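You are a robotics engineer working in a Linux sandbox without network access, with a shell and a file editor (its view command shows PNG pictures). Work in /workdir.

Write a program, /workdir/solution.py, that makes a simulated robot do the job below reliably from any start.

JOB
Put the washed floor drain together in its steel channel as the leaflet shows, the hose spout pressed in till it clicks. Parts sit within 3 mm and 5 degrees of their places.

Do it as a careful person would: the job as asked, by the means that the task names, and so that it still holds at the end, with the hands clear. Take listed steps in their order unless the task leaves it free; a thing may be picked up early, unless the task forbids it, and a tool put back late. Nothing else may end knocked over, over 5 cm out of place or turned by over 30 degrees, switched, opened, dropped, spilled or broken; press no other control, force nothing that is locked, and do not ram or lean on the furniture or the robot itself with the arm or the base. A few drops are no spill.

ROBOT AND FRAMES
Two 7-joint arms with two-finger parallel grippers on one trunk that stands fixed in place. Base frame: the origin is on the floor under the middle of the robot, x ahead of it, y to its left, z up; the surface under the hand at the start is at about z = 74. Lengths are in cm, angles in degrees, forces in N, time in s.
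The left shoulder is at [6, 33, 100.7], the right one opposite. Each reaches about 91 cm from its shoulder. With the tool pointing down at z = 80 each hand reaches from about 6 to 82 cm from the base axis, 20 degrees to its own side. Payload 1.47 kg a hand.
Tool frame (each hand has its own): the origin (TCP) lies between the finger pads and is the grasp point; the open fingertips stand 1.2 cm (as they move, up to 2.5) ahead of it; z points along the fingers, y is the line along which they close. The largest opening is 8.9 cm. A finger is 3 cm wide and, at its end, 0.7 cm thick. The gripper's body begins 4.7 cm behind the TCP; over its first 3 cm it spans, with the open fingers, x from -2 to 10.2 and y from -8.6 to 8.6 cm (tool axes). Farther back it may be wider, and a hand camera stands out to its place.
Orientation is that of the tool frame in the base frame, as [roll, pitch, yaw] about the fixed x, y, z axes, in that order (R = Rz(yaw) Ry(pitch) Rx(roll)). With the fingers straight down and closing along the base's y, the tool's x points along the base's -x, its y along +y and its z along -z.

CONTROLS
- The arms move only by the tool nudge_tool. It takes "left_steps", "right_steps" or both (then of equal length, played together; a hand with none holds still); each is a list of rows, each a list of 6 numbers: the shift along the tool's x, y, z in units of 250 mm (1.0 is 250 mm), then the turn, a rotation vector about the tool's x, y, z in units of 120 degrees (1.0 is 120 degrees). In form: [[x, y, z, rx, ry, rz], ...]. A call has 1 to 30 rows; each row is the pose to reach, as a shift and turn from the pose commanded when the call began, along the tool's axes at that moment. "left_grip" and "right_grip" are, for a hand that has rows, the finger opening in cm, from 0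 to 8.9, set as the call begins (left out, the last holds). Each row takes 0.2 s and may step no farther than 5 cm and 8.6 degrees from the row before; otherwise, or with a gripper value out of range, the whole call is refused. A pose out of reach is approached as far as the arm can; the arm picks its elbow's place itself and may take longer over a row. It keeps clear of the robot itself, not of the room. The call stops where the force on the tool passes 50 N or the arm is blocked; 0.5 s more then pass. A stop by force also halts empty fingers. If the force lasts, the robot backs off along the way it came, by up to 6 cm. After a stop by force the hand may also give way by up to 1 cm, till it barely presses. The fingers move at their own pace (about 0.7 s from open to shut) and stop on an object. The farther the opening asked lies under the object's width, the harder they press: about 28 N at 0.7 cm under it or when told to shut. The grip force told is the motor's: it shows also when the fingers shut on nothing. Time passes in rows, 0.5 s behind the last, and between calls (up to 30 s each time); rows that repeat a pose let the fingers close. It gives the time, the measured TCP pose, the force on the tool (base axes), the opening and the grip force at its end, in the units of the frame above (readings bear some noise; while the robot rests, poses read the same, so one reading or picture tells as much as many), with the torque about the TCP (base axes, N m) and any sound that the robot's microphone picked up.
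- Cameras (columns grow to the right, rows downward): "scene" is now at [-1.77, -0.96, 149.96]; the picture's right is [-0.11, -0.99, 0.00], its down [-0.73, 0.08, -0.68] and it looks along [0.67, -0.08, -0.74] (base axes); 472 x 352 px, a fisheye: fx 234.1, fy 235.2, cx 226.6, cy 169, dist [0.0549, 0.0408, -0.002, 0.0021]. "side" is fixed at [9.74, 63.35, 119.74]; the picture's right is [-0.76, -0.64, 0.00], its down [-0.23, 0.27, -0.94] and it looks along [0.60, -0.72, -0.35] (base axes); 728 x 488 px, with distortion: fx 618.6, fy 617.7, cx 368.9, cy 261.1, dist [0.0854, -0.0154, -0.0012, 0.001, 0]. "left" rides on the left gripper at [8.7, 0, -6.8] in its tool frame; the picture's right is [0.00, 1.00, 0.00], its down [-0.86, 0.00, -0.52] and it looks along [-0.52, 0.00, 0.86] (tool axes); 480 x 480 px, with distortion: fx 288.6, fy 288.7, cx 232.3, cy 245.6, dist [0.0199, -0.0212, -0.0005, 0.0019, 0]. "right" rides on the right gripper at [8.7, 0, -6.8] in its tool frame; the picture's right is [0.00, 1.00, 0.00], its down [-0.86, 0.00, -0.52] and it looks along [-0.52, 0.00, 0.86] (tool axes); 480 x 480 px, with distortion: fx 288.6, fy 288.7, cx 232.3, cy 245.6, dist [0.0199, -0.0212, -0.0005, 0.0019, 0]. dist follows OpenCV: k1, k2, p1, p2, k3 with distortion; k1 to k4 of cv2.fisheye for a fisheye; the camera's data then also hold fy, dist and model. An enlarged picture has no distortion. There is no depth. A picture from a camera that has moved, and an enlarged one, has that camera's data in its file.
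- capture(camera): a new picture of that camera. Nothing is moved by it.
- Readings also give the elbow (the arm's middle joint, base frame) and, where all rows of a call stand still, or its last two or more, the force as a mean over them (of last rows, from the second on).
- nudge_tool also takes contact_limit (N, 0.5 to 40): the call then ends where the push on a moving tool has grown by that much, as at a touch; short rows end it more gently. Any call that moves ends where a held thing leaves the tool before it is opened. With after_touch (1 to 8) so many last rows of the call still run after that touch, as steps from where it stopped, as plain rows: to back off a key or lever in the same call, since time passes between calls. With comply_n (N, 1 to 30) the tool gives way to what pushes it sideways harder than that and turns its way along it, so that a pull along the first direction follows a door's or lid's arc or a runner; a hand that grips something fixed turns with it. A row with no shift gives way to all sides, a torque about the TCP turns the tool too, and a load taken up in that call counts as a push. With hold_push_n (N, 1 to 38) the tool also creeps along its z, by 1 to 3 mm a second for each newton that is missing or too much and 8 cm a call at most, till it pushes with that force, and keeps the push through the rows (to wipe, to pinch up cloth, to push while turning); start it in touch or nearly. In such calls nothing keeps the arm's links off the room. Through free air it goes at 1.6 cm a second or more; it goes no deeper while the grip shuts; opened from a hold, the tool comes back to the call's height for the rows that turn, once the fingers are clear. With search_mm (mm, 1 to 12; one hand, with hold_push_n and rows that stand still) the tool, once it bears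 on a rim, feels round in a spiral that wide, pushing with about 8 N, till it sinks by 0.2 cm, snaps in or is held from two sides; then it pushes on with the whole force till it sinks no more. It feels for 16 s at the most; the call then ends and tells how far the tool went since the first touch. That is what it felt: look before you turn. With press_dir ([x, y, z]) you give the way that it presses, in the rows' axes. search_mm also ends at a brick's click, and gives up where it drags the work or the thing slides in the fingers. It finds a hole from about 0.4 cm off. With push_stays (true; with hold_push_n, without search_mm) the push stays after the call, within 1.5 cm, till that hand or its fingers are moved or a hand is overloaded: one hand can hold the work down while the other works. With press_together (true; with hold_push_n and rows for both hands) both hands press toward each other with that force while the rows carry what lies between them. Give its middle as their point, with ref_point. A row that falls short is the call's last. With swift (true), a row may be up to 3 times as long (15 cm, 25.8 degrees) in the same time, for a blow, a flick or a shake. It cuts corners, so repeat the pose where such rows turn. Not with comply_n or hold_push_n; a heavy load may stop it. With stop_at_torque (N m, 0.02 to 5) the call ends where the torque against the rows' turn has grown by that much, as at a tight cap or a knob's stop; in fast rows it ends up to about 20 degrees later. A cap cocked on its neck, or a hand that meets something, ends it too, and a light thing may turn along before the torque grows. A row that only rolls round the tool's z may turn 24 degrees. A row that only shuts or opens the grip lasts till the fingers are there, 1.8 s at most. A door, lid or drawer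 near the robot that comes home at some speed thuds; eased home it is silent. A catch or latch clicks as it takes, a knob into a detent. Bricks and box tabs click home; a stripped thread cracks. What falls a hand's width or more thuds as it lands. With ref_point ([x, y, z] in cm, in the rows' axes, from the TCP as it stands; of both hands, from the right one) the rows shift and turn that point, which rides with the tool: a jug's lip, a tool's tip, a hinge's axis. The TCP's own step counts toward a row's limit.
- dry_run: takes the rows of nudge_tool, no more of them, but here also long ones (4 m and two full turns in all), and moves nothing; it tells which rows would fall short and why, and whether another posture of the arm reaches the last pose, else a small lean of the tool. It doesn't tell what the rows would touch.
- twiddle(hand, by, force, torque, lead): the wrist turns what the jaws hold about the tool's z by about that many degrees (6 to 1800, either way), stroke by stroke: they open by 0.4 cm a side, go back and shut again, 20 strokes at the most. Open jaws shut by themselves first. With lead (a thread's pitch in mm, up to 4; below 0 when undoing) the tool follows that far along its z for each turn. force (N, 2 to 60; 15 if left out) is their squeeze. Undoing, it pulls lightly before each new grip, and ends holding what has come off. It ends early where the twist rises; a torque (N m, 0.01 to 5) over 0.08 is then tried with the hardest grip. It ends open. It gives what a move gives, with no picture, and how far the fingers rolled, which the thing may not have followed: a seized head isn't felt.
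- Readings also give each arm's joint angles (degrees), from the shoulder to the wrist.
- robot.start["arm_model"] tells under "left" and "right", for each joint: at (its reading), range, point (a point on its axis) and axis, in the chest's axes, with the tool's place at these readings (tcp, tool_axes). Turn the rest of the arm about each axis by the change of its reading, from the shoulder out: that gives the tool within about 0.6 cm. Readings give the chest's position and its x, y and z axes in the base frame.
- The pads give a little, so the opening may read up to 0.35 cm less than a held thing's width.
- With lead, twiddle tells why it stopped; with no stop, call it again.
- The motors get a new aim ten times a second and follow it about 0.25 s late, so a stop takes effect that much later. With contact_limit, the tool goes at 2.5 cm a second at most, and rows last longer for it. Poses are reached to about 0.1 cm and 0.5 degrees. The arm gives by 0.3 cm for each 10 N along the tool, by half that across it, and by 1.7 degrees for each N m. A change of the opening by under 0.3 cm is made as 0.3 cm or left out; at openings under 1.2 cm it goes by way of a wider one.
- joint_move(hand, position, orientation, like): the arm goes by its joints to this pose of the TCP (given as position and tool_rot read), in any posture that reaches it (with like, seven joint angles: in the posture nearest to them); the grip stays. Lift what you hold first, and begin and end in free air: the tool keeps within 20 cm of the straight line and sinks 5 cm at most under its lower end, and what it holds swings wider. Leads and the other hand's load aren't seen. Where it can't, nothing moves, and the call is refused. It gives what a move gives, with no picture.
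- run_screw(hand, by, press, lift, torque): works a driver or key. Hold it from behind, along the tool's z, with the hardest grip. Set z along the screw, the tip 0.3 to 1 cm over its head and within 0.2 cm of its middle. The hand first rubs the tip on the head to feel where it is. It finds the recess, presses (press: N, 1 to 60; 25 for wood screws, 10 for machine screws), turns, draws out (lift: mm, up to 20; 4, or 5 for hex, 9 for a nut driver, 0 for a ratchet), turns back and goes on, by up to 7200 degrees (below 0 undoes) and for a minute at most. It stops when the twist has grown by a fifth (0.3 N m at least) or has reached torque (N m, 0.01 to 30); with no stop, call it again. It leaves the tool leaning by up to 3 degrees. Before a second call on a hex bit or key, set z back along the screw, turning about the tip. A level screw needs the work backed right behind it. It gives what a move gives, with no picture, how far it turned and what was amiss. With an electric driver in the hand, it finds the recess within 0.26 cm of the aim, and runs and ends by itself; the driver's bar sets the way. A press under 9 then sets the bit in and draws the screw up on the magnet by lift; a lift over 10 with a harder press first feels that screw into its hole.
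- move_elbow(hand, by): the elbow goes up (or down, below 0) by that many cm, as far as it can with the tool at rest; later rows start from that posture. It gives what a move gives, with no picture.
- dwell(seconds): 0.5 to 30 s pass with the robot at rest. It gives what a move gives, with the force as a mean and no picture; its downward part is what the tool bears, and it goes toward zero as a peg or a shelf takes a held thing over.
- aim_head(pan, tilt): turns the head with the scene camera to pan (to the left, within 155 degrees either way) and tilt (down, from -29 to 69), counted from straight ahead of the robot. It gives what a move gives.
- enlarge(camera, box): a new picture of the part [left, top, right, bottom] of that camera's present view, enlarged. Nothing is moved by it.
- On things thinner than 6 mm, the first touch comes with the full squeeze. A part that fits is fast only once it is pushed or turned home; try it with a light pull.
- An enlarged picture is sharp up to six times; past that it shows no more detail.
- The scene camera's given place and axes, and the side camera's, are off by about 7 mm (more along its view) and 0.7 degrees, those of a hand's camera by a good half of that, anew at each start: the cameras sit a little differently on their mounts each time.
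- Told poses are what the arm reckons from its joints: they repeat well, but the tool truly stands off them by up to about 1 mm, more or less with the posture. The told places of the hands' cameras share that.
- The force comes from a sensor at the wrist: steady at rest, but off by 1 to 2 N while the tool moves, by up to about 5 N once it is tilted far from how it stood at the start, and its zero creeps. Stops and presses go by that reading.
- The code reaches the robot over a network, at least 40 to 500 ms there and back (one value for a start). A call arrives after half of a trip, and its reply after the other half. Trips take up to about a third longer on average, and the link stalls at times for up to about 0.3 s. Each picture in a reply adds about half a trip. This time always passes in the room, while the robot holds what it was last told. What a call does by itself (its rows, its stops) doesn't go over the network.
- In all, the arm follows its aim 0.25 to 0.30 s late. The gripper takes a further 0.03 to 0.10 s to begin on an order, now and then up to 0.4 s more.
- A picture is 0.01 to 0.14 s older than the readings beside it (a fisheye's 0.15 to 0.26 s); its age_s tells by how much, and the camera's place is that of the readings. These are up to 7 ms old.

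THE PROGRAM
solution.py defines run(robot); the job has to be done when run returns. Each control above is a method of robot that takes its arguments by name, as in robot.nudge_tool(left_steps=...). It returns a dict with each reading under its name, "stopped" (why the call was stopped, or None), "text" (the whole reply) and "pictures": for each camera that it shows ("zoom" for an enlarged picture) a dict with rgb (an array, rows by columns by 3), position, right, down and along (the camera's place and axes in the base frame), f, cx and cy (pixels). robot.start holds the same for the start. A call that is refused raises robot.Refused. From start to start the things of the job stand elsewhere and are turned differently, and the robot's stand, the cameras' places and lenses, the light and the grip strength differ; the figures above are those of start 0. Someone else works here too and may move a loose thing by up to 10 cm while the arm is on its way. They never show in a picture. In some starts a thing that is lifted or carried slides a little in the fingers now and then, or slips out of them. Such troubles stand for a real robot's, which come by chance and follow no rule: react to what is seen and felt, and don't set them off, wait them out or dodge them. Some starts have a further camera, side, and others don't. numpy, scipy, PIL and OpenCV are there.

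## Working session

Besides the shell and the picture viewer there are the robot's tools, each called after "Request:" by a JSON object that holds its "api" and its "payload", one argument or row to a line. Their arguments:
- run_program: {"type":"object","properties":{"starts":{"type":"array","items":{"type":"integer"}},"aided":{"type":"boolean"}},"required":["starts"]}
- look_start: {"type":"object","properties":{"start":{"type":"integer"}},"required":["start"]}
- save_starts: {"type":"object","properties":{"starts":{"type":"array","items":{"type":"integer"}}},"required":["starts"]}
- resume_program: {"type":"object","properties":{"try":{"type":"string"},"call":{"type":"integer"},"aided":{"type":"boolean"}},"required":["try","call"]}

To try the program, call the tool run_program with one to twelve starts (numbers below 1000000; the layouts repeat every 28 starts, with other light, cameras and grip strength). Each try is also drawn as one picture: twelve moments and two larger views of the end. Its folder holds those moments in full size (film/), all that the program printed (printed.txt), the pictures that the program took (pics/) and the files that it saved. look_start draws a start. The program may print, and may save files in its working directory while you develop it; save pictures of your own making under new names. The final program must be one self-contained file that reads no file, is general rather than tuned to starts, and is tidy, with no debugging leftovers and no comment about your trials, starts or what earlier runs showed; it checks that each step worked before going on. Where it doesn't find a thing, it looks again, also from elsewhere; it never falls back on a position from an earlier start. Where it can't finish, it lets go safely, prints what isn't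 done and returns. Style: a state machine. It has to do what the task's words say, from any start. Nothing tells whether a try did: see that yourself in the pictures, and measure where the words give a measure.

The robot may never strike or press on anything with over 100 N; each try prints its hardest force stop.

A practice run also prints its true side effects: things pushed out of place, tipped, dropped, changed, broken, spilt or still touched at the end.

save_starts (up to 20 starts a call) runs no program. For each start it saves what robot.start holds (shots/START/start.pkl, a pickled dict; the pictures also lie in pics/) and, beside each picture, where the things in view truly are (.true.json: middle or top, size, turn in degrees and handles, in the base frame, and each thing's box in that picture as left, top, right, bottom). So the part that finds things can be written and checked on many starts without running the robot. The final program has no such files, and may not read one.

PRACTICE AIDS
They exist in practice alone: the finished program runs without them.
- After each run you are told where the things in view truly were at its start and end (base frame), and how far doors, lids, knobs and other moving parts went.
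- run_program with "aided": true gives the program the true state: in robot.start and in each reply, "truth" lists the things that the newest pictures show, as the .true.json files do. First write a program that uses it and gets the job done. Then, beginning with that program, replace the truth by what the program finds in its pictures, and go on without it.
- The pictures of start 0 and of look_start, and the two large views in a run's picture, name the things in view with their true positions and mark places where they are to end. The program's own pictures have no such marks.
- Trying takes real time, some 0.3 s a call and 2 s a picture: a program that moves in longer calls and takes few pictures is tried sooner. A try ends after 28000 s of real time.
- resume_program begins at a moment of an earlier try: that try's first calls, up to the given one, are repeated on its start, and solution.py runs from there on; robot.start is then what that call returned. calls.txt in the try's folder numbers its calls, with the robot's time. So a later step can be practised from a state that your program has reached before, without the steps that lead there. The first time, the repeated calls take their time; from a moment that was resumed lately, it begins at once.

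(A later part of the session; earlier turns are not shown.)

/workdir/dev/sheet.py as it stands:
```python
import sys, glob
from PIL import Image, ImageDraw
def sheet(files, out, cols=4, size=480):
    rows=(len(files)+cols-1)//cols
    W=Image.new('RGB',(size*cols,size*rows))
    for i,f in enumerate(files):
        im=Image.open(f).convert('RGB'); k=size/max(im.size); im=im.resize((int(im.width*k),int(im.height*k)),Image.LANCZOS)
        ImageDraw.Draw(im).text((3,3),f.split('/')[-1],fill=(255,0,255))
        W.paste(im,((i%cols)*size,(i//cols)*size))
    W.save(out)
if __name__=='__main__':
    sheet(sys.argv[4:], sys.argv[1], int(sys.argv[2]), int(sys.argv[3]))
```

```bash
cd /workdir/runs/014_start6; sed -n '165,170p;190,262p' log.txt | cut -c1-190; python /workdir/dev/sheet.py /workdir/pics/s.png 4 400 v002.jpg v010.jpg v018.jpg v026.jpg v051.jpg v052.jpg v053.jpg v054.jpg v055.jpg v056.jpg v057.jpg v058.jpg
```

```text
    v39 0.59 0.45 0.59 J2.24 J2.10 J2.24 0.59  | hannel e[-0.   -0.04  0.07] tilt 1/0
  c146 nudge l n11 t337 [44.42 -6.04 99.39] F [ 0.2  1.  -0.4] w 8.88 0.1 q [ 59  43   2  57 -33 112 132] 
  table 74.05584341796346 [('left', array([-0.1 , -0.14, -0.79]), array([-0.28, -0.01,  0.04]), array([ 0.  , -0.02,  0.07])), ('right', array([-0.09,  0.31, -0.64]), array([-0.32,  0.08,  0
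    v40 0.20 0.36 0.53 J1.04 J1.63 J2.07 0.53 0.54  | hannel e[ 0.05 -0.06  0.08] tilt 0/0
TAKE_STOCK  real 251 call 147
NEXT_PART  real 279 call 147
INSPECT seal real 315 call 162
  -> SEAT left cost 0.55 grip [ 1.81 -1.06  3.04] lean 1 w 1.4
    v46 0.63 0.45 0.62 0.30 0.32 0.24  | hannel e[ 0.05 -0.06  0.08] tilt 0/0 | seal e[ 0.01 -0.19  0.04] tilt 1/1
SEAT seal real 316 call 163
  c164 nudge l n9 t400 [50.86 10.43 89.7 ] F [ 0.1 -0.2 -0.1] w 1.35 27.1 q [ 17  11  10 115  -3  55  82] 
    v47 0.56 0.62 0.48 0.62 0.32 0.28 0.21  | hannel e[ 0.01 -0.06  0.06] tilt 0/0 | seal e[ 0.03 -0.14  0.02] tilt 0/0
    v48   | hannel e[ 0.01 -0.06  0.06] tilt 0/0 | seal e[ 0.03 -0.14  0.02] tilt 0/0
  c167 nudge l n18 L5 t404 [50.84 10.39 82.9 ] F [ 0.1 -0.3 -0.2] w 1.35 26.5 q [ 18  18   9 119  -5  45  83] 
    v49 0.65 0.65 0.31 0.33 0.32 0.24  | hannel e[ 0.01 -0.06  0.06] tilt 0/0 | seal e[ 0.04 -0.09  0.03] tilt 0/0
  c169 nudge l n9 L4.5 t408 [50.87 10.41 81.99] F [ 0.1 -0.3  0.5] w 1.35 27.1 q [ 18  18   9 119  -5  43  83] row 9 (left hand): TOUCH; the commanded pose now lies on the row's line, as far
  c170 nudge l n4 t409 [50.86 10.49 82.01] F [ 0.1 -0.2  0.2] w 2.15 0.1 q [ 18  18   9 119  -5  43  83] 
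  c171 nudge l n3 t410 [50.84 10.48 84.98] F [ 0.1 -0.3  0.1] w 2.15 0.0 q [ 18  15  10 118  -4  48  82] 
    v50 0.67 0.18  | hannel e[ 0.01 -0.06  0.06] tilt 0/0 | seal e[ 0.07 -0.07  0.02] tilt 0/0
  c173 nudge l n5 t412 [50.81 10.46 91.08] F [ 0.  -0.3  0.1] w 2.15 0.1 q [ 18  10  10 114  -3  57  81] 
CHECK seal real 332 call 173
  c174 nudge l n3 t414 [50.8  13.2  92.37] F [ 0.3 -0.4  0.2] w 2.15 0.0 q [ 15   6   9 117  -1  57  70] 
    v51   | hannel e[ 0.01 -0.06  0.06] tilt 0/0 | seal e[ 0.07 -0.07  0.02] tilt 0/0
  c176 nudge l n15 t418 [50.78 10.08 92.46] F [0.2 0.1 0.2] w 2.15 0.1 q [ 12   9  16 114  -3  58 -16] 
  c177 nudge l n1 t418 [50.78 10.09 92.41] F [0.  0.1 0.2] w 2.15 0.1 q [ 12   9  16 114  -3  58 -16] 
    v52 0.59 0.20 0.62 0.62  | hannel e[ 0.01 -0.08  0.08] tilt 0/0 | seal e[ 0.09 -0.05  0.02] tilt 0/0
PRESS seal real 337 call 178
  c179 nudge l n3 t420 [49.07 11.64 89.86] F [ 0.2 -0.3  0.2] w 4.36 0.1 q [ 11   7  16 121  -2  52 -21] 
    v53 0.53  | hannel e[ 0.04 -0.09  0.08] tilt 0/0 | seal e[ 0.09 -0.05  0.02] tilt 0/0
  c181 nudge l n14 L5 t424 [49.1  11.6  84.38] F [ 0.1 -0.2  0. ] w 4.36 0.1 q [ 11  12  15 124  -4  44 -20] 
  c182 nudge l n18 L12 t428 [49.26 11.6  82.33] F [-2.6  1.2 10.7] w 4.46 2.2 q [ 12  15  15 125  -6  41 -20] 
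  c183 nudge l n5 t430 [49.2  11.61 89.3 ] F [ 0.2 -0.2 -0.2] w 4.36 0.1 q [ 11   8  16 121  -2  52 -22] 
CHECK seal real 346 call 183
  c184 nudge l n2 t431 [50.67 10.04 91.13] F [ 0.  -0.2 -0.2] w 4.36 0.0 q [ 12  10  16 115  -4  55 -15] 
    v54   | hannel e[ 0.04 -0.09  0.08] tilt 0/0 | seal e[ 0.04 -0.09 -0.06] tilt 0/2
  c186 nudge l n15 t435 [50.76 13.18 91.14] F [ 0.2 -0.3  0.1] w 4.36 0.2 q [ 16   7   8 118  -1  55  69] 
    v55 0.62 0.65 0.64 0.18  | hannel e[ 0.02 -0.08  0.13] tilt 0/0 | seal e[ 0.06 -0.09  0.11] tilt 2/2
NEXT_PART seal real 350 call 187
FIND odour trap real 350 call 187
  c188 nudge l n10 t438 [67.55 34.75 90.15] F [0.5 0.6 0. ] w 4.36 0.0 q [ 19  25 -11 105 -55  48 108] 
    v56 0.60 0.11 0.14 J2.69 J1.31 J1.47  | hannel e[ 0.02 -0.08  0.13] tilt 0/0 | r trap e[ 0.09 -0.03 -0.01] tilt 0/0
  c190 nudge l n15 t443 [73.34 49.19 89.86] F [ 0.2 -0.2  0. ] w 4.36 0.0 q [-11  52  -4  50   4  77 120] 
    v57 0.57 0.07 0.14 J2.70 J0.98 J1.42 J2.70  | hannel e[ 0.02 -0.08  0.13] tilt 0/0 | r trap e[ 0.06 -0.08 -0.01] tilt 0/0
PLAN odour trap real 356 call 191
  -> PICK left cost 0.68 grip [-0.24  0.    6.63] lean 8 w 5.4
PICK odour trap real 358 call 191
  c192 nudge l n15 t449 [74.43 47.89 92.48] F [ 1.  -0.8  0.3] w 7.16 0.1 q [-19  46  12  59 -10  70  35] 
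  c193 nudge l n6 t450 [74.62 47.53 93.38] F [ 0.2 -0.4  0.1] w 7.16 0.0 q [-21  45  16  60 -13  68   9] 
    v58 0.68  | hannel e[ 0.02 -0.08  0.13] tilt 0/0 | r trap e[ 0.02 -0.08 -0.01] tilt 0/0
  c195 nudge l n20 L6 t455 [74.58 47.44 83.55] F [ 0.4 -0.2  0.5] w 7.16 0.2 q [-21  49  15  70 -14  55  10] 
    v59 0.69  | hannel e[ 0.02 -0.08  0.13] tilt 0/0 | r trap e[ 0.01 -0.08 -0.01] tilt 0/0
  c197 nudge l n10 L6 t458 [74.53 47.44 80.58] F [ 0.4 -0.3  0.3] w 7.16 0.1 q [-21  51  14  72 -15  51  11] 
    v60 0.65  | hannel e[ 0.02 -0.08  0.13] tilt 0/0 | r trap e[ 0.03 -0.07 -0.01] tilt 0/0
  c199 nudge l n2 t459 [74.67 47.5  80.65] F [ 0.2 -0.3  0.3] w 7.16 0.0 q [-21  52  14  70 -14  52  11] 
  c200 nudge l n4 t461 [74.69 47.5  80.67] F [ 0.5 -0.1  0.6] w 5.41 25.7 q [-21  52  14  70 -14  52  11] 
  c201 nudge l n8 t464 [74.62 47.49 93.35] F [ 0.3 -0.1  0. ] w 5.41 26.4 q [-20  45  15  60 -12  68   9] 
INSPECT odour trap real 371 call 201
  -> SEAT left cost 0.62 grip [-0.15  0.05  6.67] lean 8 w 5.4
    v61 0.65 0.29 0.22 0.20 0.63 0.27  | hannel e[ 0.02 -0.08  0.13] tilt 0/0 | r trap e[ 0.06 -0.09  0.08] tilt 0/0
SEAT odour trap real 372 call 202
  c203 nudge l n15 t468 [62.72 20.27 94.61] F [ 0.2 -0.2 -0.2] w 5.41 26.1 q [  0  20  18  97 -15  61  53] 
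  c204 nudge l n9 t470 [49.01 11.65 93.34] F [ 0.2 -0.1 -0.2] w 5.41 25.6 q [  7   2  22 121 -10  55  76] 
    v62 0.57 0.61 0.24 0.21 0.21 0.42 0.25  | hannel e[ 0.04 -0.06  0.08] tilt 0/0 | r trap e[ 0.08 -0.06  0.05] tilt 0/0
    v63   | hannel e[ 0.04 -0.06  0.08] tilt 0/0 | r trap e[ 0.08 -0.06  0.05] tilt 0/0
  c207 nudge l n15 L5 t474 [48.95 11.67 87.35] F [ 0.2 -0.2  0. ] w 5.41 26.3 q [  8   8  22 126 -14  45  79] 
    v64 0.66 0.30 0.21 0.23 0.66 0.33  | hannel e[ 0.04 -0.06  0.08] tilt 0/0 | r trap e[ 0.01 -0.09  0.08] tilt 0/0
  c209 nudge l n2 t476 [49.06 11.67 87.38] F [ 0.4 -0.1  0.2] w 5.41 26.0 q [  8   8  22 125 -15  46  80] 
  c210 nudge l n30 L4.5 t482 [48.99 11.67 83.  ] F [ 0.6 -0.7 -0.1] w 5.41 25.9 q [  9  13  20 127 -19  40  84] 
  c211 nudge l n2 L4.5 t483 [49.02 11.66 82.68] F [ 0.1 -0.4  0.1] w 5.41 25.6 q [  9  13  20 127 -19  39  84] 
  c212 nudge l n4 t485 [49.03 11.66 82.67] F [ 0.2 -0.3  0.3] w 6.2 0.2 q [  9  13  20 127 -19  40  83] 
  c213 nudge l n3 t486 [48.96 11.7  85.71] F [ 0.2 -0.2  0.2] w 6.2 0.2 q [  8  10  21 126 -16  44  80] 
    v65 0.67 0.10  | hannel e[ 0.04 -0.06  0.08] tilt 0/0 | r trap e[ 0.07 -0.07  0.21] tilt 0/2
  c215 nudge l n5 t488 [48.95 11.68 93.68] F [ 0.5 -0.3  0.2] w 6.2 0.0 q [  8   2  22 120 -10  56  75] 
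CHECK odour trap real 396 call 215
  c216 nudge l n3 t489 [50.82 13.24 91.74] F [ 0.3 -0.3  0.4] w 6.2 0.1 q [  5   7  19 117  -3  56  71] 
    v66   | hannel e[ 0.04 -0.06  0.08] tilt 0/0 | r trap e[ 0.07 -0.07  0.21] tilt 0/2
  c218 nudge l n15 t493 [50.23 10.14 91.72] F [ 0.3 -0.2  0.4] w 6.2 0.0 q [  2   9  26 115  -5  57 -16] 
  c219 nudge l n4 t494 [50.29  9.73 91.86] F [ 0.3 -0.1  0.2] w 6.2 0.0 q [  2  10  27 115  -5  57 -28] 
    v67 0.62 0.58 0.58 0.11  | hannel e[ 0.04 -0.06  0.13] tilt 0/0 | r trap e[ 0.   -0.03  0.07] tilt 2/2
```

View /workdir/pics/s.png

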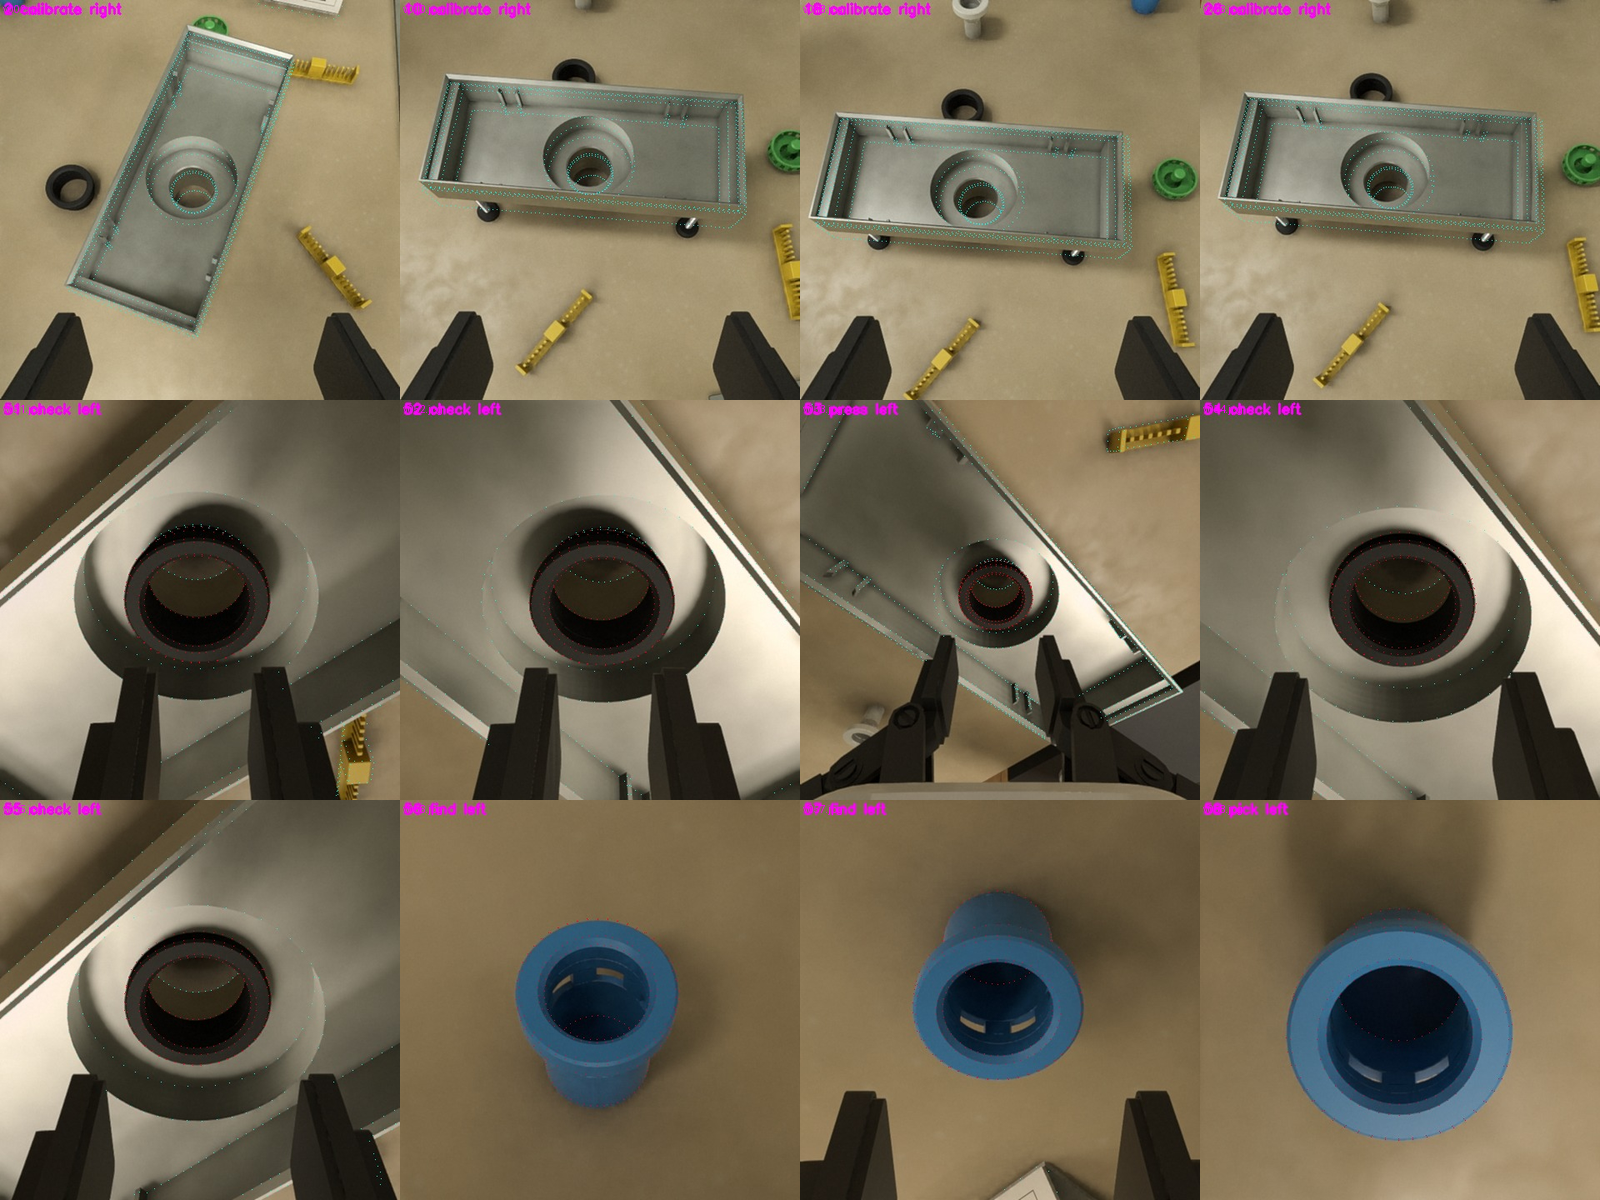

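```bash
cd /workdir/runs/014_start6; sed -n '425,467p' log.txt | cut -c1-170; sed -n '493,505p' log.txt | cut -c1-170; python /workdir/dev/sheet.py /workdir/pics/s.png 4 400 $(for n in 111 112 113 114 124 125 132 133 134 144 145 147; do printf "v%03d.jpg " $n; done)
```

```text
INSPECT hair comb real 627 call 348
  -> SEAT right cost 0.35 grip [0.04 0.   2.88] lean 0 w 1.4
    v111 0.64 0.34 0.36 0.47 0.54 0.62  | hannel e[ 0.03 -0.06  0.08] tilt 0/0 | r comb e[-0.01 -0.11 -0.1 ] tilt 0/0
SEAT hair comb real 628 call 349
  c350 nudge r n11 t748 [40.32 12.48 89.58] F [-0.4  0.1  0.7] w 1.39 25.4 q [ 45  23   9  99  -4  58 -30] 
    v112 0.65 0.65 0.34 0.38 0.42 0.50 0.63  | hannel e[ 0.05 -0.06  0.11] tilt 0/0 | r comb e[ 0.02 -0.2  -0.06] tilt 0/0
    v113   | hannel e[ 0.05 -0.06  0.11] tilt 0/0 | r comb e[ 0.02 -0.2  -0.06] tilt 0/0
  c353 nudge r n4 L5 t749 [40.49 12.35 88.31] F [-0.7  0.2  0.5] w 1.39 26.1 q [ 44  24   9 101  -4  56 -30] 
    v114 0.66 0.41 0.32 0.42 0.42 0.60  | hannel e[ 0.05 -0.06  0.11] tilt 0/0 | r comb e[ 0.08 -0.14 -0.11] tilt 0/1
  c355 nudge r n2 t751 [40.29 12.47 88.29] F [-0.8  0.1  0.5] w 1.39 25.5 q [ 45  23   9 101  -4  56 -30] 
  c356 nudge r n27 L4.5 t754 [40.32 12.39 87.19] F [-0.7 -0.6  0.2] w 1.39 25.5 q [ 45  24   9 101  -4  54 -30] row 11 (right hand): TOUCH; the commanded pose now lies on
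  c357 nudge r n2 t754 [40.32 12.38 88.34] F [-0.7  0.4  0.7] w 1.39 25.4 q [ 44  23  10 101  -4  56 -30] 
    v115 0.65 0.36 0.45 0.47 0.51 0.62  | hannel e[ 0.05 -0.06  0.11] tilt 0/0 | r comb e[ 0.01 -0.14 -0.08] tilt 0/1
  c359 nudge r n1 L5 t756 [40.41 12.55 88.4 ] F [-0.7  0.2  0.6] w 1.39 25.4 q [ 45  24  10  99  -4  57 -29] 
    v116 0.66 0.38 0.34 0.46 0.53 0.63  | hannel e[ 0.05 -0.06  0.11] tilt 0/0 | r comb e[ 0.01 -0.22 -0.06] tilt 1/0
  c361 nudge r n2 t757 [40.33 12.41 88.23] F [-0.5  0.1  0.7] w 1.39 25.5 q [ 44  23  10 101  -4  55 -30] 
  c362 nudge r n26 L4.5 t759 [40.34 12.4  87.18] F [-0.7 -0.2  0.6] w 1.39 25.7 q [ 44  24  10 102  -4  54 -30] row 10 (right hand): TOUCH; the commanded pose now lies on
  c363 nudge r n2 t760 [40.37 12.41 88.4 ] F [-0.2  0.2  0.4] w 1.39 25.3 q [ 44  23  10 101  -4  56 -30] 
    v117 0.66 0.39 0.43 0.44 0.51 0.62  | hannel e[ 0.05 -0.06  0.11] tilt 0/0 | r comb e[-0.   -0.15 -0.12] tilt 0/1
  c365 nudge r n1 L5 t762 [40.23 12.47 88.27] F [-0.5  0.4  0.6] w 1.39 25.9 q [ 44  23  10 101  -4  56 -29] 
    v118 0.67 0.41 0.35 0.45 0.52 0.59  | hannel e[ 0.05 -0.06  0.11] tilt 0/0 | r comb e[ 0.05 -0.17 -0.14] tilt 0/1
  c367 nudge r n27 L4.5 t764 [40.23 12.44 87.24] F [-0.7  0.4  0.7] w 1.39 25.5 q [ 44  24  10 102  -4  54 -29] row 10 (right hand): TOUCH; the commanded pose now lies on
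  c368 nudge r n2 t766 [40.21 12.52 88.28] F [-0.3  0.2  0.5] w 1.39 25.5 q [ 44  24  10 100  -4  56 -29] 
    v119 0.69 0.42 0.39 0.47 0.50 0.61  | hannel e[ 0.05 -0.06  0.11] tilt 0/0 | r comb e[ 0.01 -0.12 -0.14] tilt 0/0
  c370 nudge r n1 L5 t767 [40.55 12.4  88.31] F [-0.9  0.7  0.9] w 1.39 25.8 q [ 44  24  10 100  -4  56 -30] 
    v120 0.64 0.39 0.41 0.43 0.52 0.63  | hannel e[ 0.05 -0.06  0.11] tilt 0/0 | r comb e[ 0.07 -0.15 -0.11] tilt 0/0
  c372 nudge r n27 L4.5 t770 [40.52 12.4  87.23] F [-1.  -0.5  0.8] w 1.39 26.0 q [ 44  24  10 102  -4  54 -30] row 11 (right hand): TOUCH; the commanded pose now lies on
  c373 nudge r n2 t771 [40.48 12.42 88.3 ] F [-0.6  0.1  0.7] w 1.39 26.1 q [ 44  23  10 101  -4  55 -30] 
    v121 0.66 0.38 0.39 0.45 0.50 0.52  | hannel e[ 0.05 -0.06  0.11] tilt 0/0 | r comb e[ 0.   -0.22 -0.1 ] tilt 0/1
  c375 nudge r n1 L5 t772 [40.39 12.37 88.3 ] F [-0.6  0.3  0.7] w 1.39 25.1 q [ 44  24  10 101  -4  56 -30] 
    v122 0.66 0.38 0.35 0.48 0.41 0.63  | hannel e[ 0.05 -0.06  0.11] tilt 0/0 | r comb e[ 0.01 -0.16 -0.12] tilt 0/1
  c377 nudge r n2 t773 [40.31 12.25 88.29] F [-0.4  0.2  0.6] w 1.39 25.4 q [ 44  24  10 101  -4  56 -30] 
  c378 nudge r n27 L4.5 t779 [40.35 12.34 84.42] F [-0.7  0.   1. ] w 1.39 25.6 q [ 44  27  10 103  -5  51 -29] 
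  c379 nudge r n4 t781 [40.37 12.32 84.39] F [-0.6  0.2  0.5] w 2.21 0.0 q [ 44  27  10 103  -5  51 -29] 
  c380 nudge r n3 t782 [40.43 12.38 87.35] F [-0.6  0.2  0.6] w 2.21 0.1 q [ 44  24  10 101  -5  55 -29] 
    v123 0.65 0.23  | hannel e[ 0.05 -0.06  0.11] tilt 0/0 | r comb e[ 0.06 -0.09  0.  ] tilt 0/0
  c382 nudge r n3 t783 [40.39 12.32 89.62] F [-0.6  0.2  0.8] w 2.21 0.2 q [ 44  23  10 100  -4  58 -29] 
CHECK hair comb real 672 call 382
  c383 nudge r n10 t786 [42.39 13.4  94.51] F [-0.6  0.3  0.5] w 2.21 0.1 q [50 24  3 88 -1 68 22] 
    v124   | hannel e[ 0.05 -0.06  0.11] tilt 0/0 | r comb e[ 0.06 -0.09  0.  ] tilt 0/0
  c385 nudge r n15 t790 [39.57 13.59 94.6 ] F [-0.6  0.1  0.7] w 2.21 0.0 q [ 40  22  18  93  -7  66 -63] 
  c386 nudge r n6 t792 [38.68 13.47 94.59] F [-0.8  0.2  0.1] w 2.21 0.1 q [ 38  21  20  94  -8  66 -90] 
    v125 0.60 0.50 0.50 0.14  | hannel e[ 0.04 -0.09  0.11] tilt 0/0 | r comb e[ 0.11 -0.03  0.08] tilt 1/0
SEAT grate real 703 call 405
  c406 nudge r n15 t832 [58.91  6.11 92.19] F [ 0.2 -0.4 -2.3] w 3.83 23.0 q [ 18  32  26  87 -27  54  37] 
  c407 nudge r n9 t834 [48.71 11.75 90.14] F [-0.1 -0.1 -2.1] w 3.83 23.1 q [ 26  26  26  99 -28  48  56] 
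  c408 nudge l n14 t838 [44.93 28.43 99.44] F [ 0.9 -0.5  0.3] w 2.24 0.1 q [  -2  -18  -13  139   46   66 -112] 
    v132 0.50  | hannel e[ 0.   -0.05  0.09] tilt 0/0 | grate e[ 0.06 -0.12  0.12] tilt 0/0
  c410 nudge l n14 t841 [ 30.    50.04 107.97] F [ 0.8 -0.2  0.3] w 2.24 0.1 q [-41 -47  -2 140   9  75 -44] 
    v133 0.56 0.27 0.25 0.36 0.29 0.40  | hannel e[ 0.   -0.05  0.09] tilt 0/0 | grate e[ 0.06 -0.07  0.12] tilt 0/0
  c412 nudge r n5 L5 t843 [48.65 11.59 88.36] F [-0.2  0.1 -2. ] w 3.83 23.4 q [ 27  27  25 101 -29  45  57] 
    v134 0.55 0.28 0.28 0.36 0.30 0.40  | hannel e[ 0.   -0.05  0.09] tilt 0/0 | grate e[ 0.01 -0.03  0.12] tilt 0/0
  c414 nudge r n10 L4.5 t846 [48.65 11.56 87.17] F [-0.4 -0.1  2.1] w 3.83 23.5 q [ 27  28  25 101 -30  44  58] 
  c415 nudge r n4 t848 [48.64 11.54 87.16] F [0.2 0.  1.1] w 4.85 0.1 q [ 27  28  25 101 -30  44  58] 
  c416 nudge r n3 t850 [48.67 11.55 89.9 ] F [-0.1 -0.1  1.1] w 4.85 0.1 q [ 26  26  26 100 -28  47  56] 
    v135 0.61 0.16  | hannel e[ 0.   -0.05  0.09] tilt 0/0 | grate e[ 0.01 -0.08  0.13] tilt 0/0
```

View /workdir/pics/s.png

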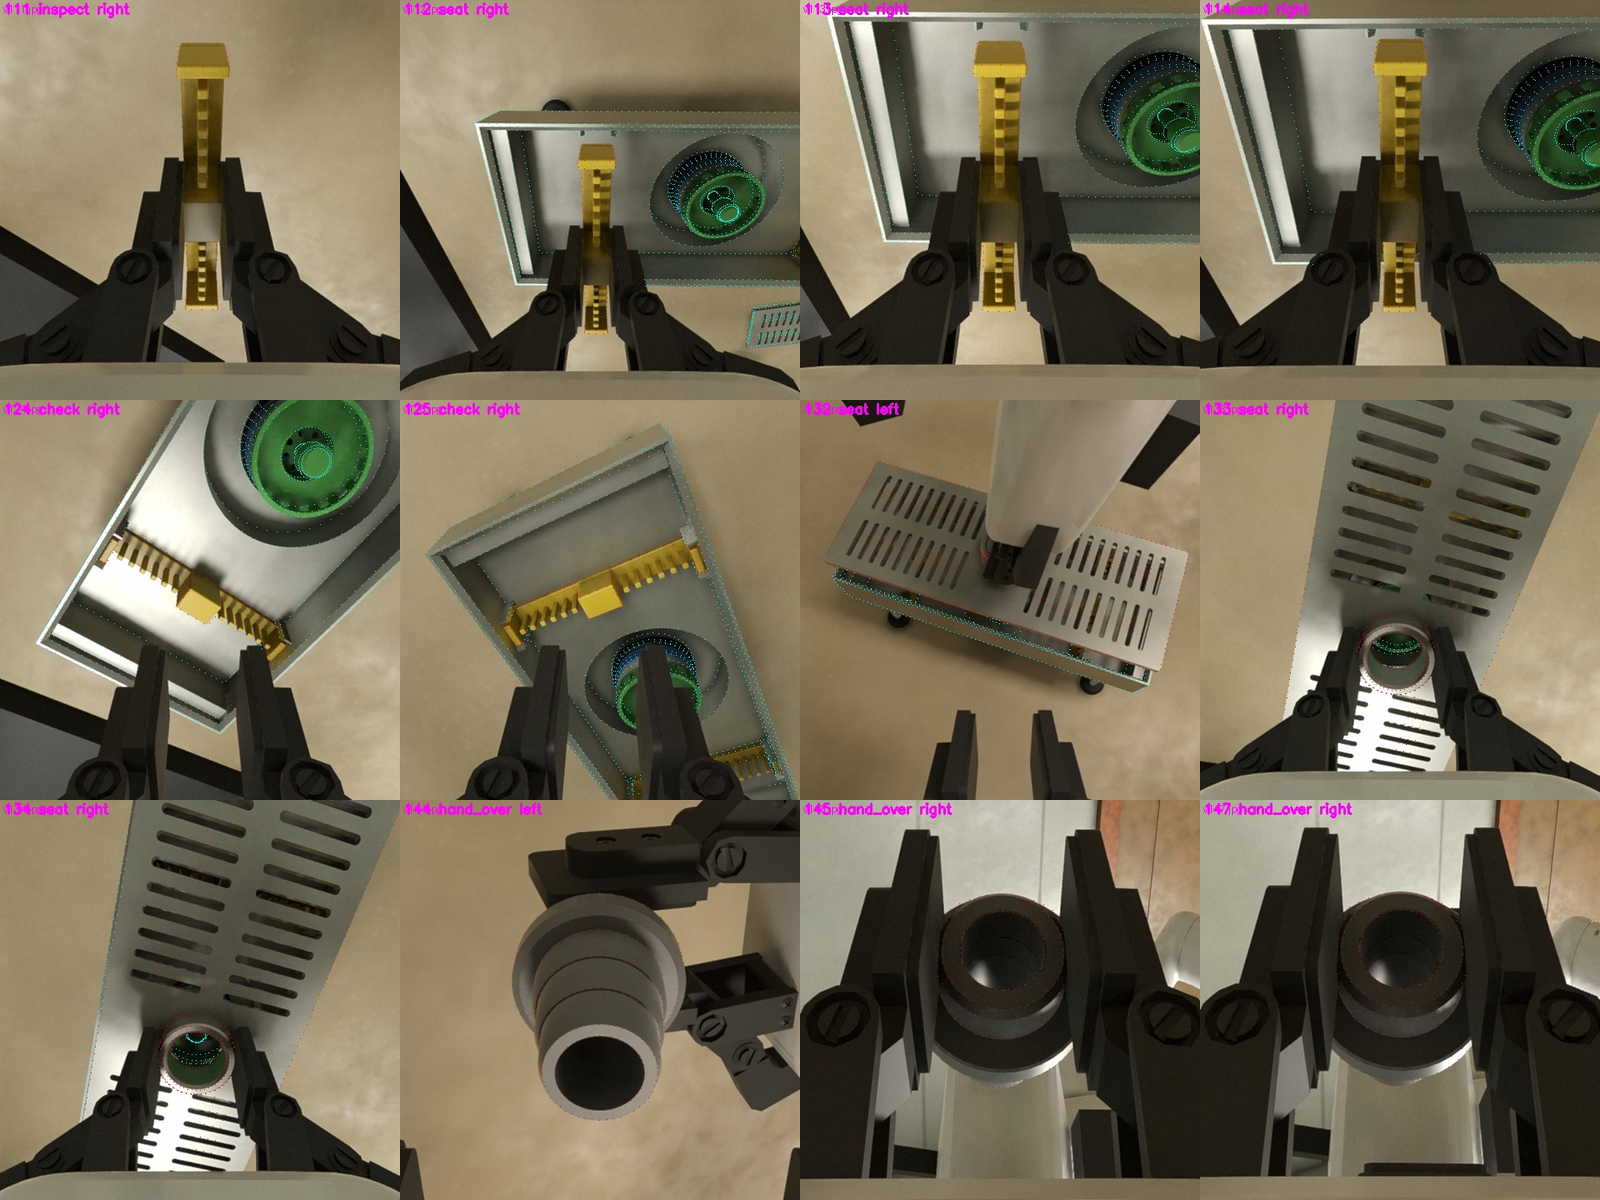

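```bash
cd /workdir && ls && ls dev dev/src runs && wc -l dev/src/* && cat dev/build.sh
```

```text
dev
ls_truth.py
pics
runs
shots
solution.py
start0
dev:
build.sh
cams0.pkl
cr.pkl
debug_tail.py
e1.py
e2.py
e3.py
e4.py
e5.py
e6.py
e7.py
e8.py
e9.py
geo0.py
lib0.py
lib1.py
lib2.py
m1.pkl
m1.py
m1b.pkl
m1b.py
m1c.pkl
m1c.py
m2.py
m3.py
m4.py
m5.py
metro.py
resume.py
s1.py
s2.py
sheet.py
src
t1.py
t2.py
t3.py
t4.py

dev/src:
10_geometry.py
20_gripper.py
25_parts.py
30_vision.py
40_planning.py
50_hand.py
60_job.py

runs:
002_start0
003_start0
004_start0
005_start0
006_start1
006_start10
006_start12
006_start13
006_start2
006_start3
006_start4
006_start5
006_start6
006_start7
006_start8
006_start9
007_start6
008_start6
009_start6
010_start6
011_start6
012_start6
013_start6
014_start6
  242 dev/src/10_geometry.py
   41 dev/src/20_gripper.py
  145 dev/src/25_parts.py
  258 dev/src/30_vision.py
  219 dev/src/40_planning.py
  187 dev/src/50_hand.py
  497 dev/src/60_job.py
 1589 total
#!/bin/sh
# build.sh final | dev [extra.py]
cd /workdir
cat dev/src/*.py > /tmp/solution.py
[ "$1" = dev ] && cat dev/debug_tail.py $2 >> /tmp/solution.py
cp /tmp/solution.py solution.py
python -m pyflakes solution.py 2>/dev/null | head; python -c "import ast;ast.parse(open('solution.py').read())"; wc -l solution.py
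```

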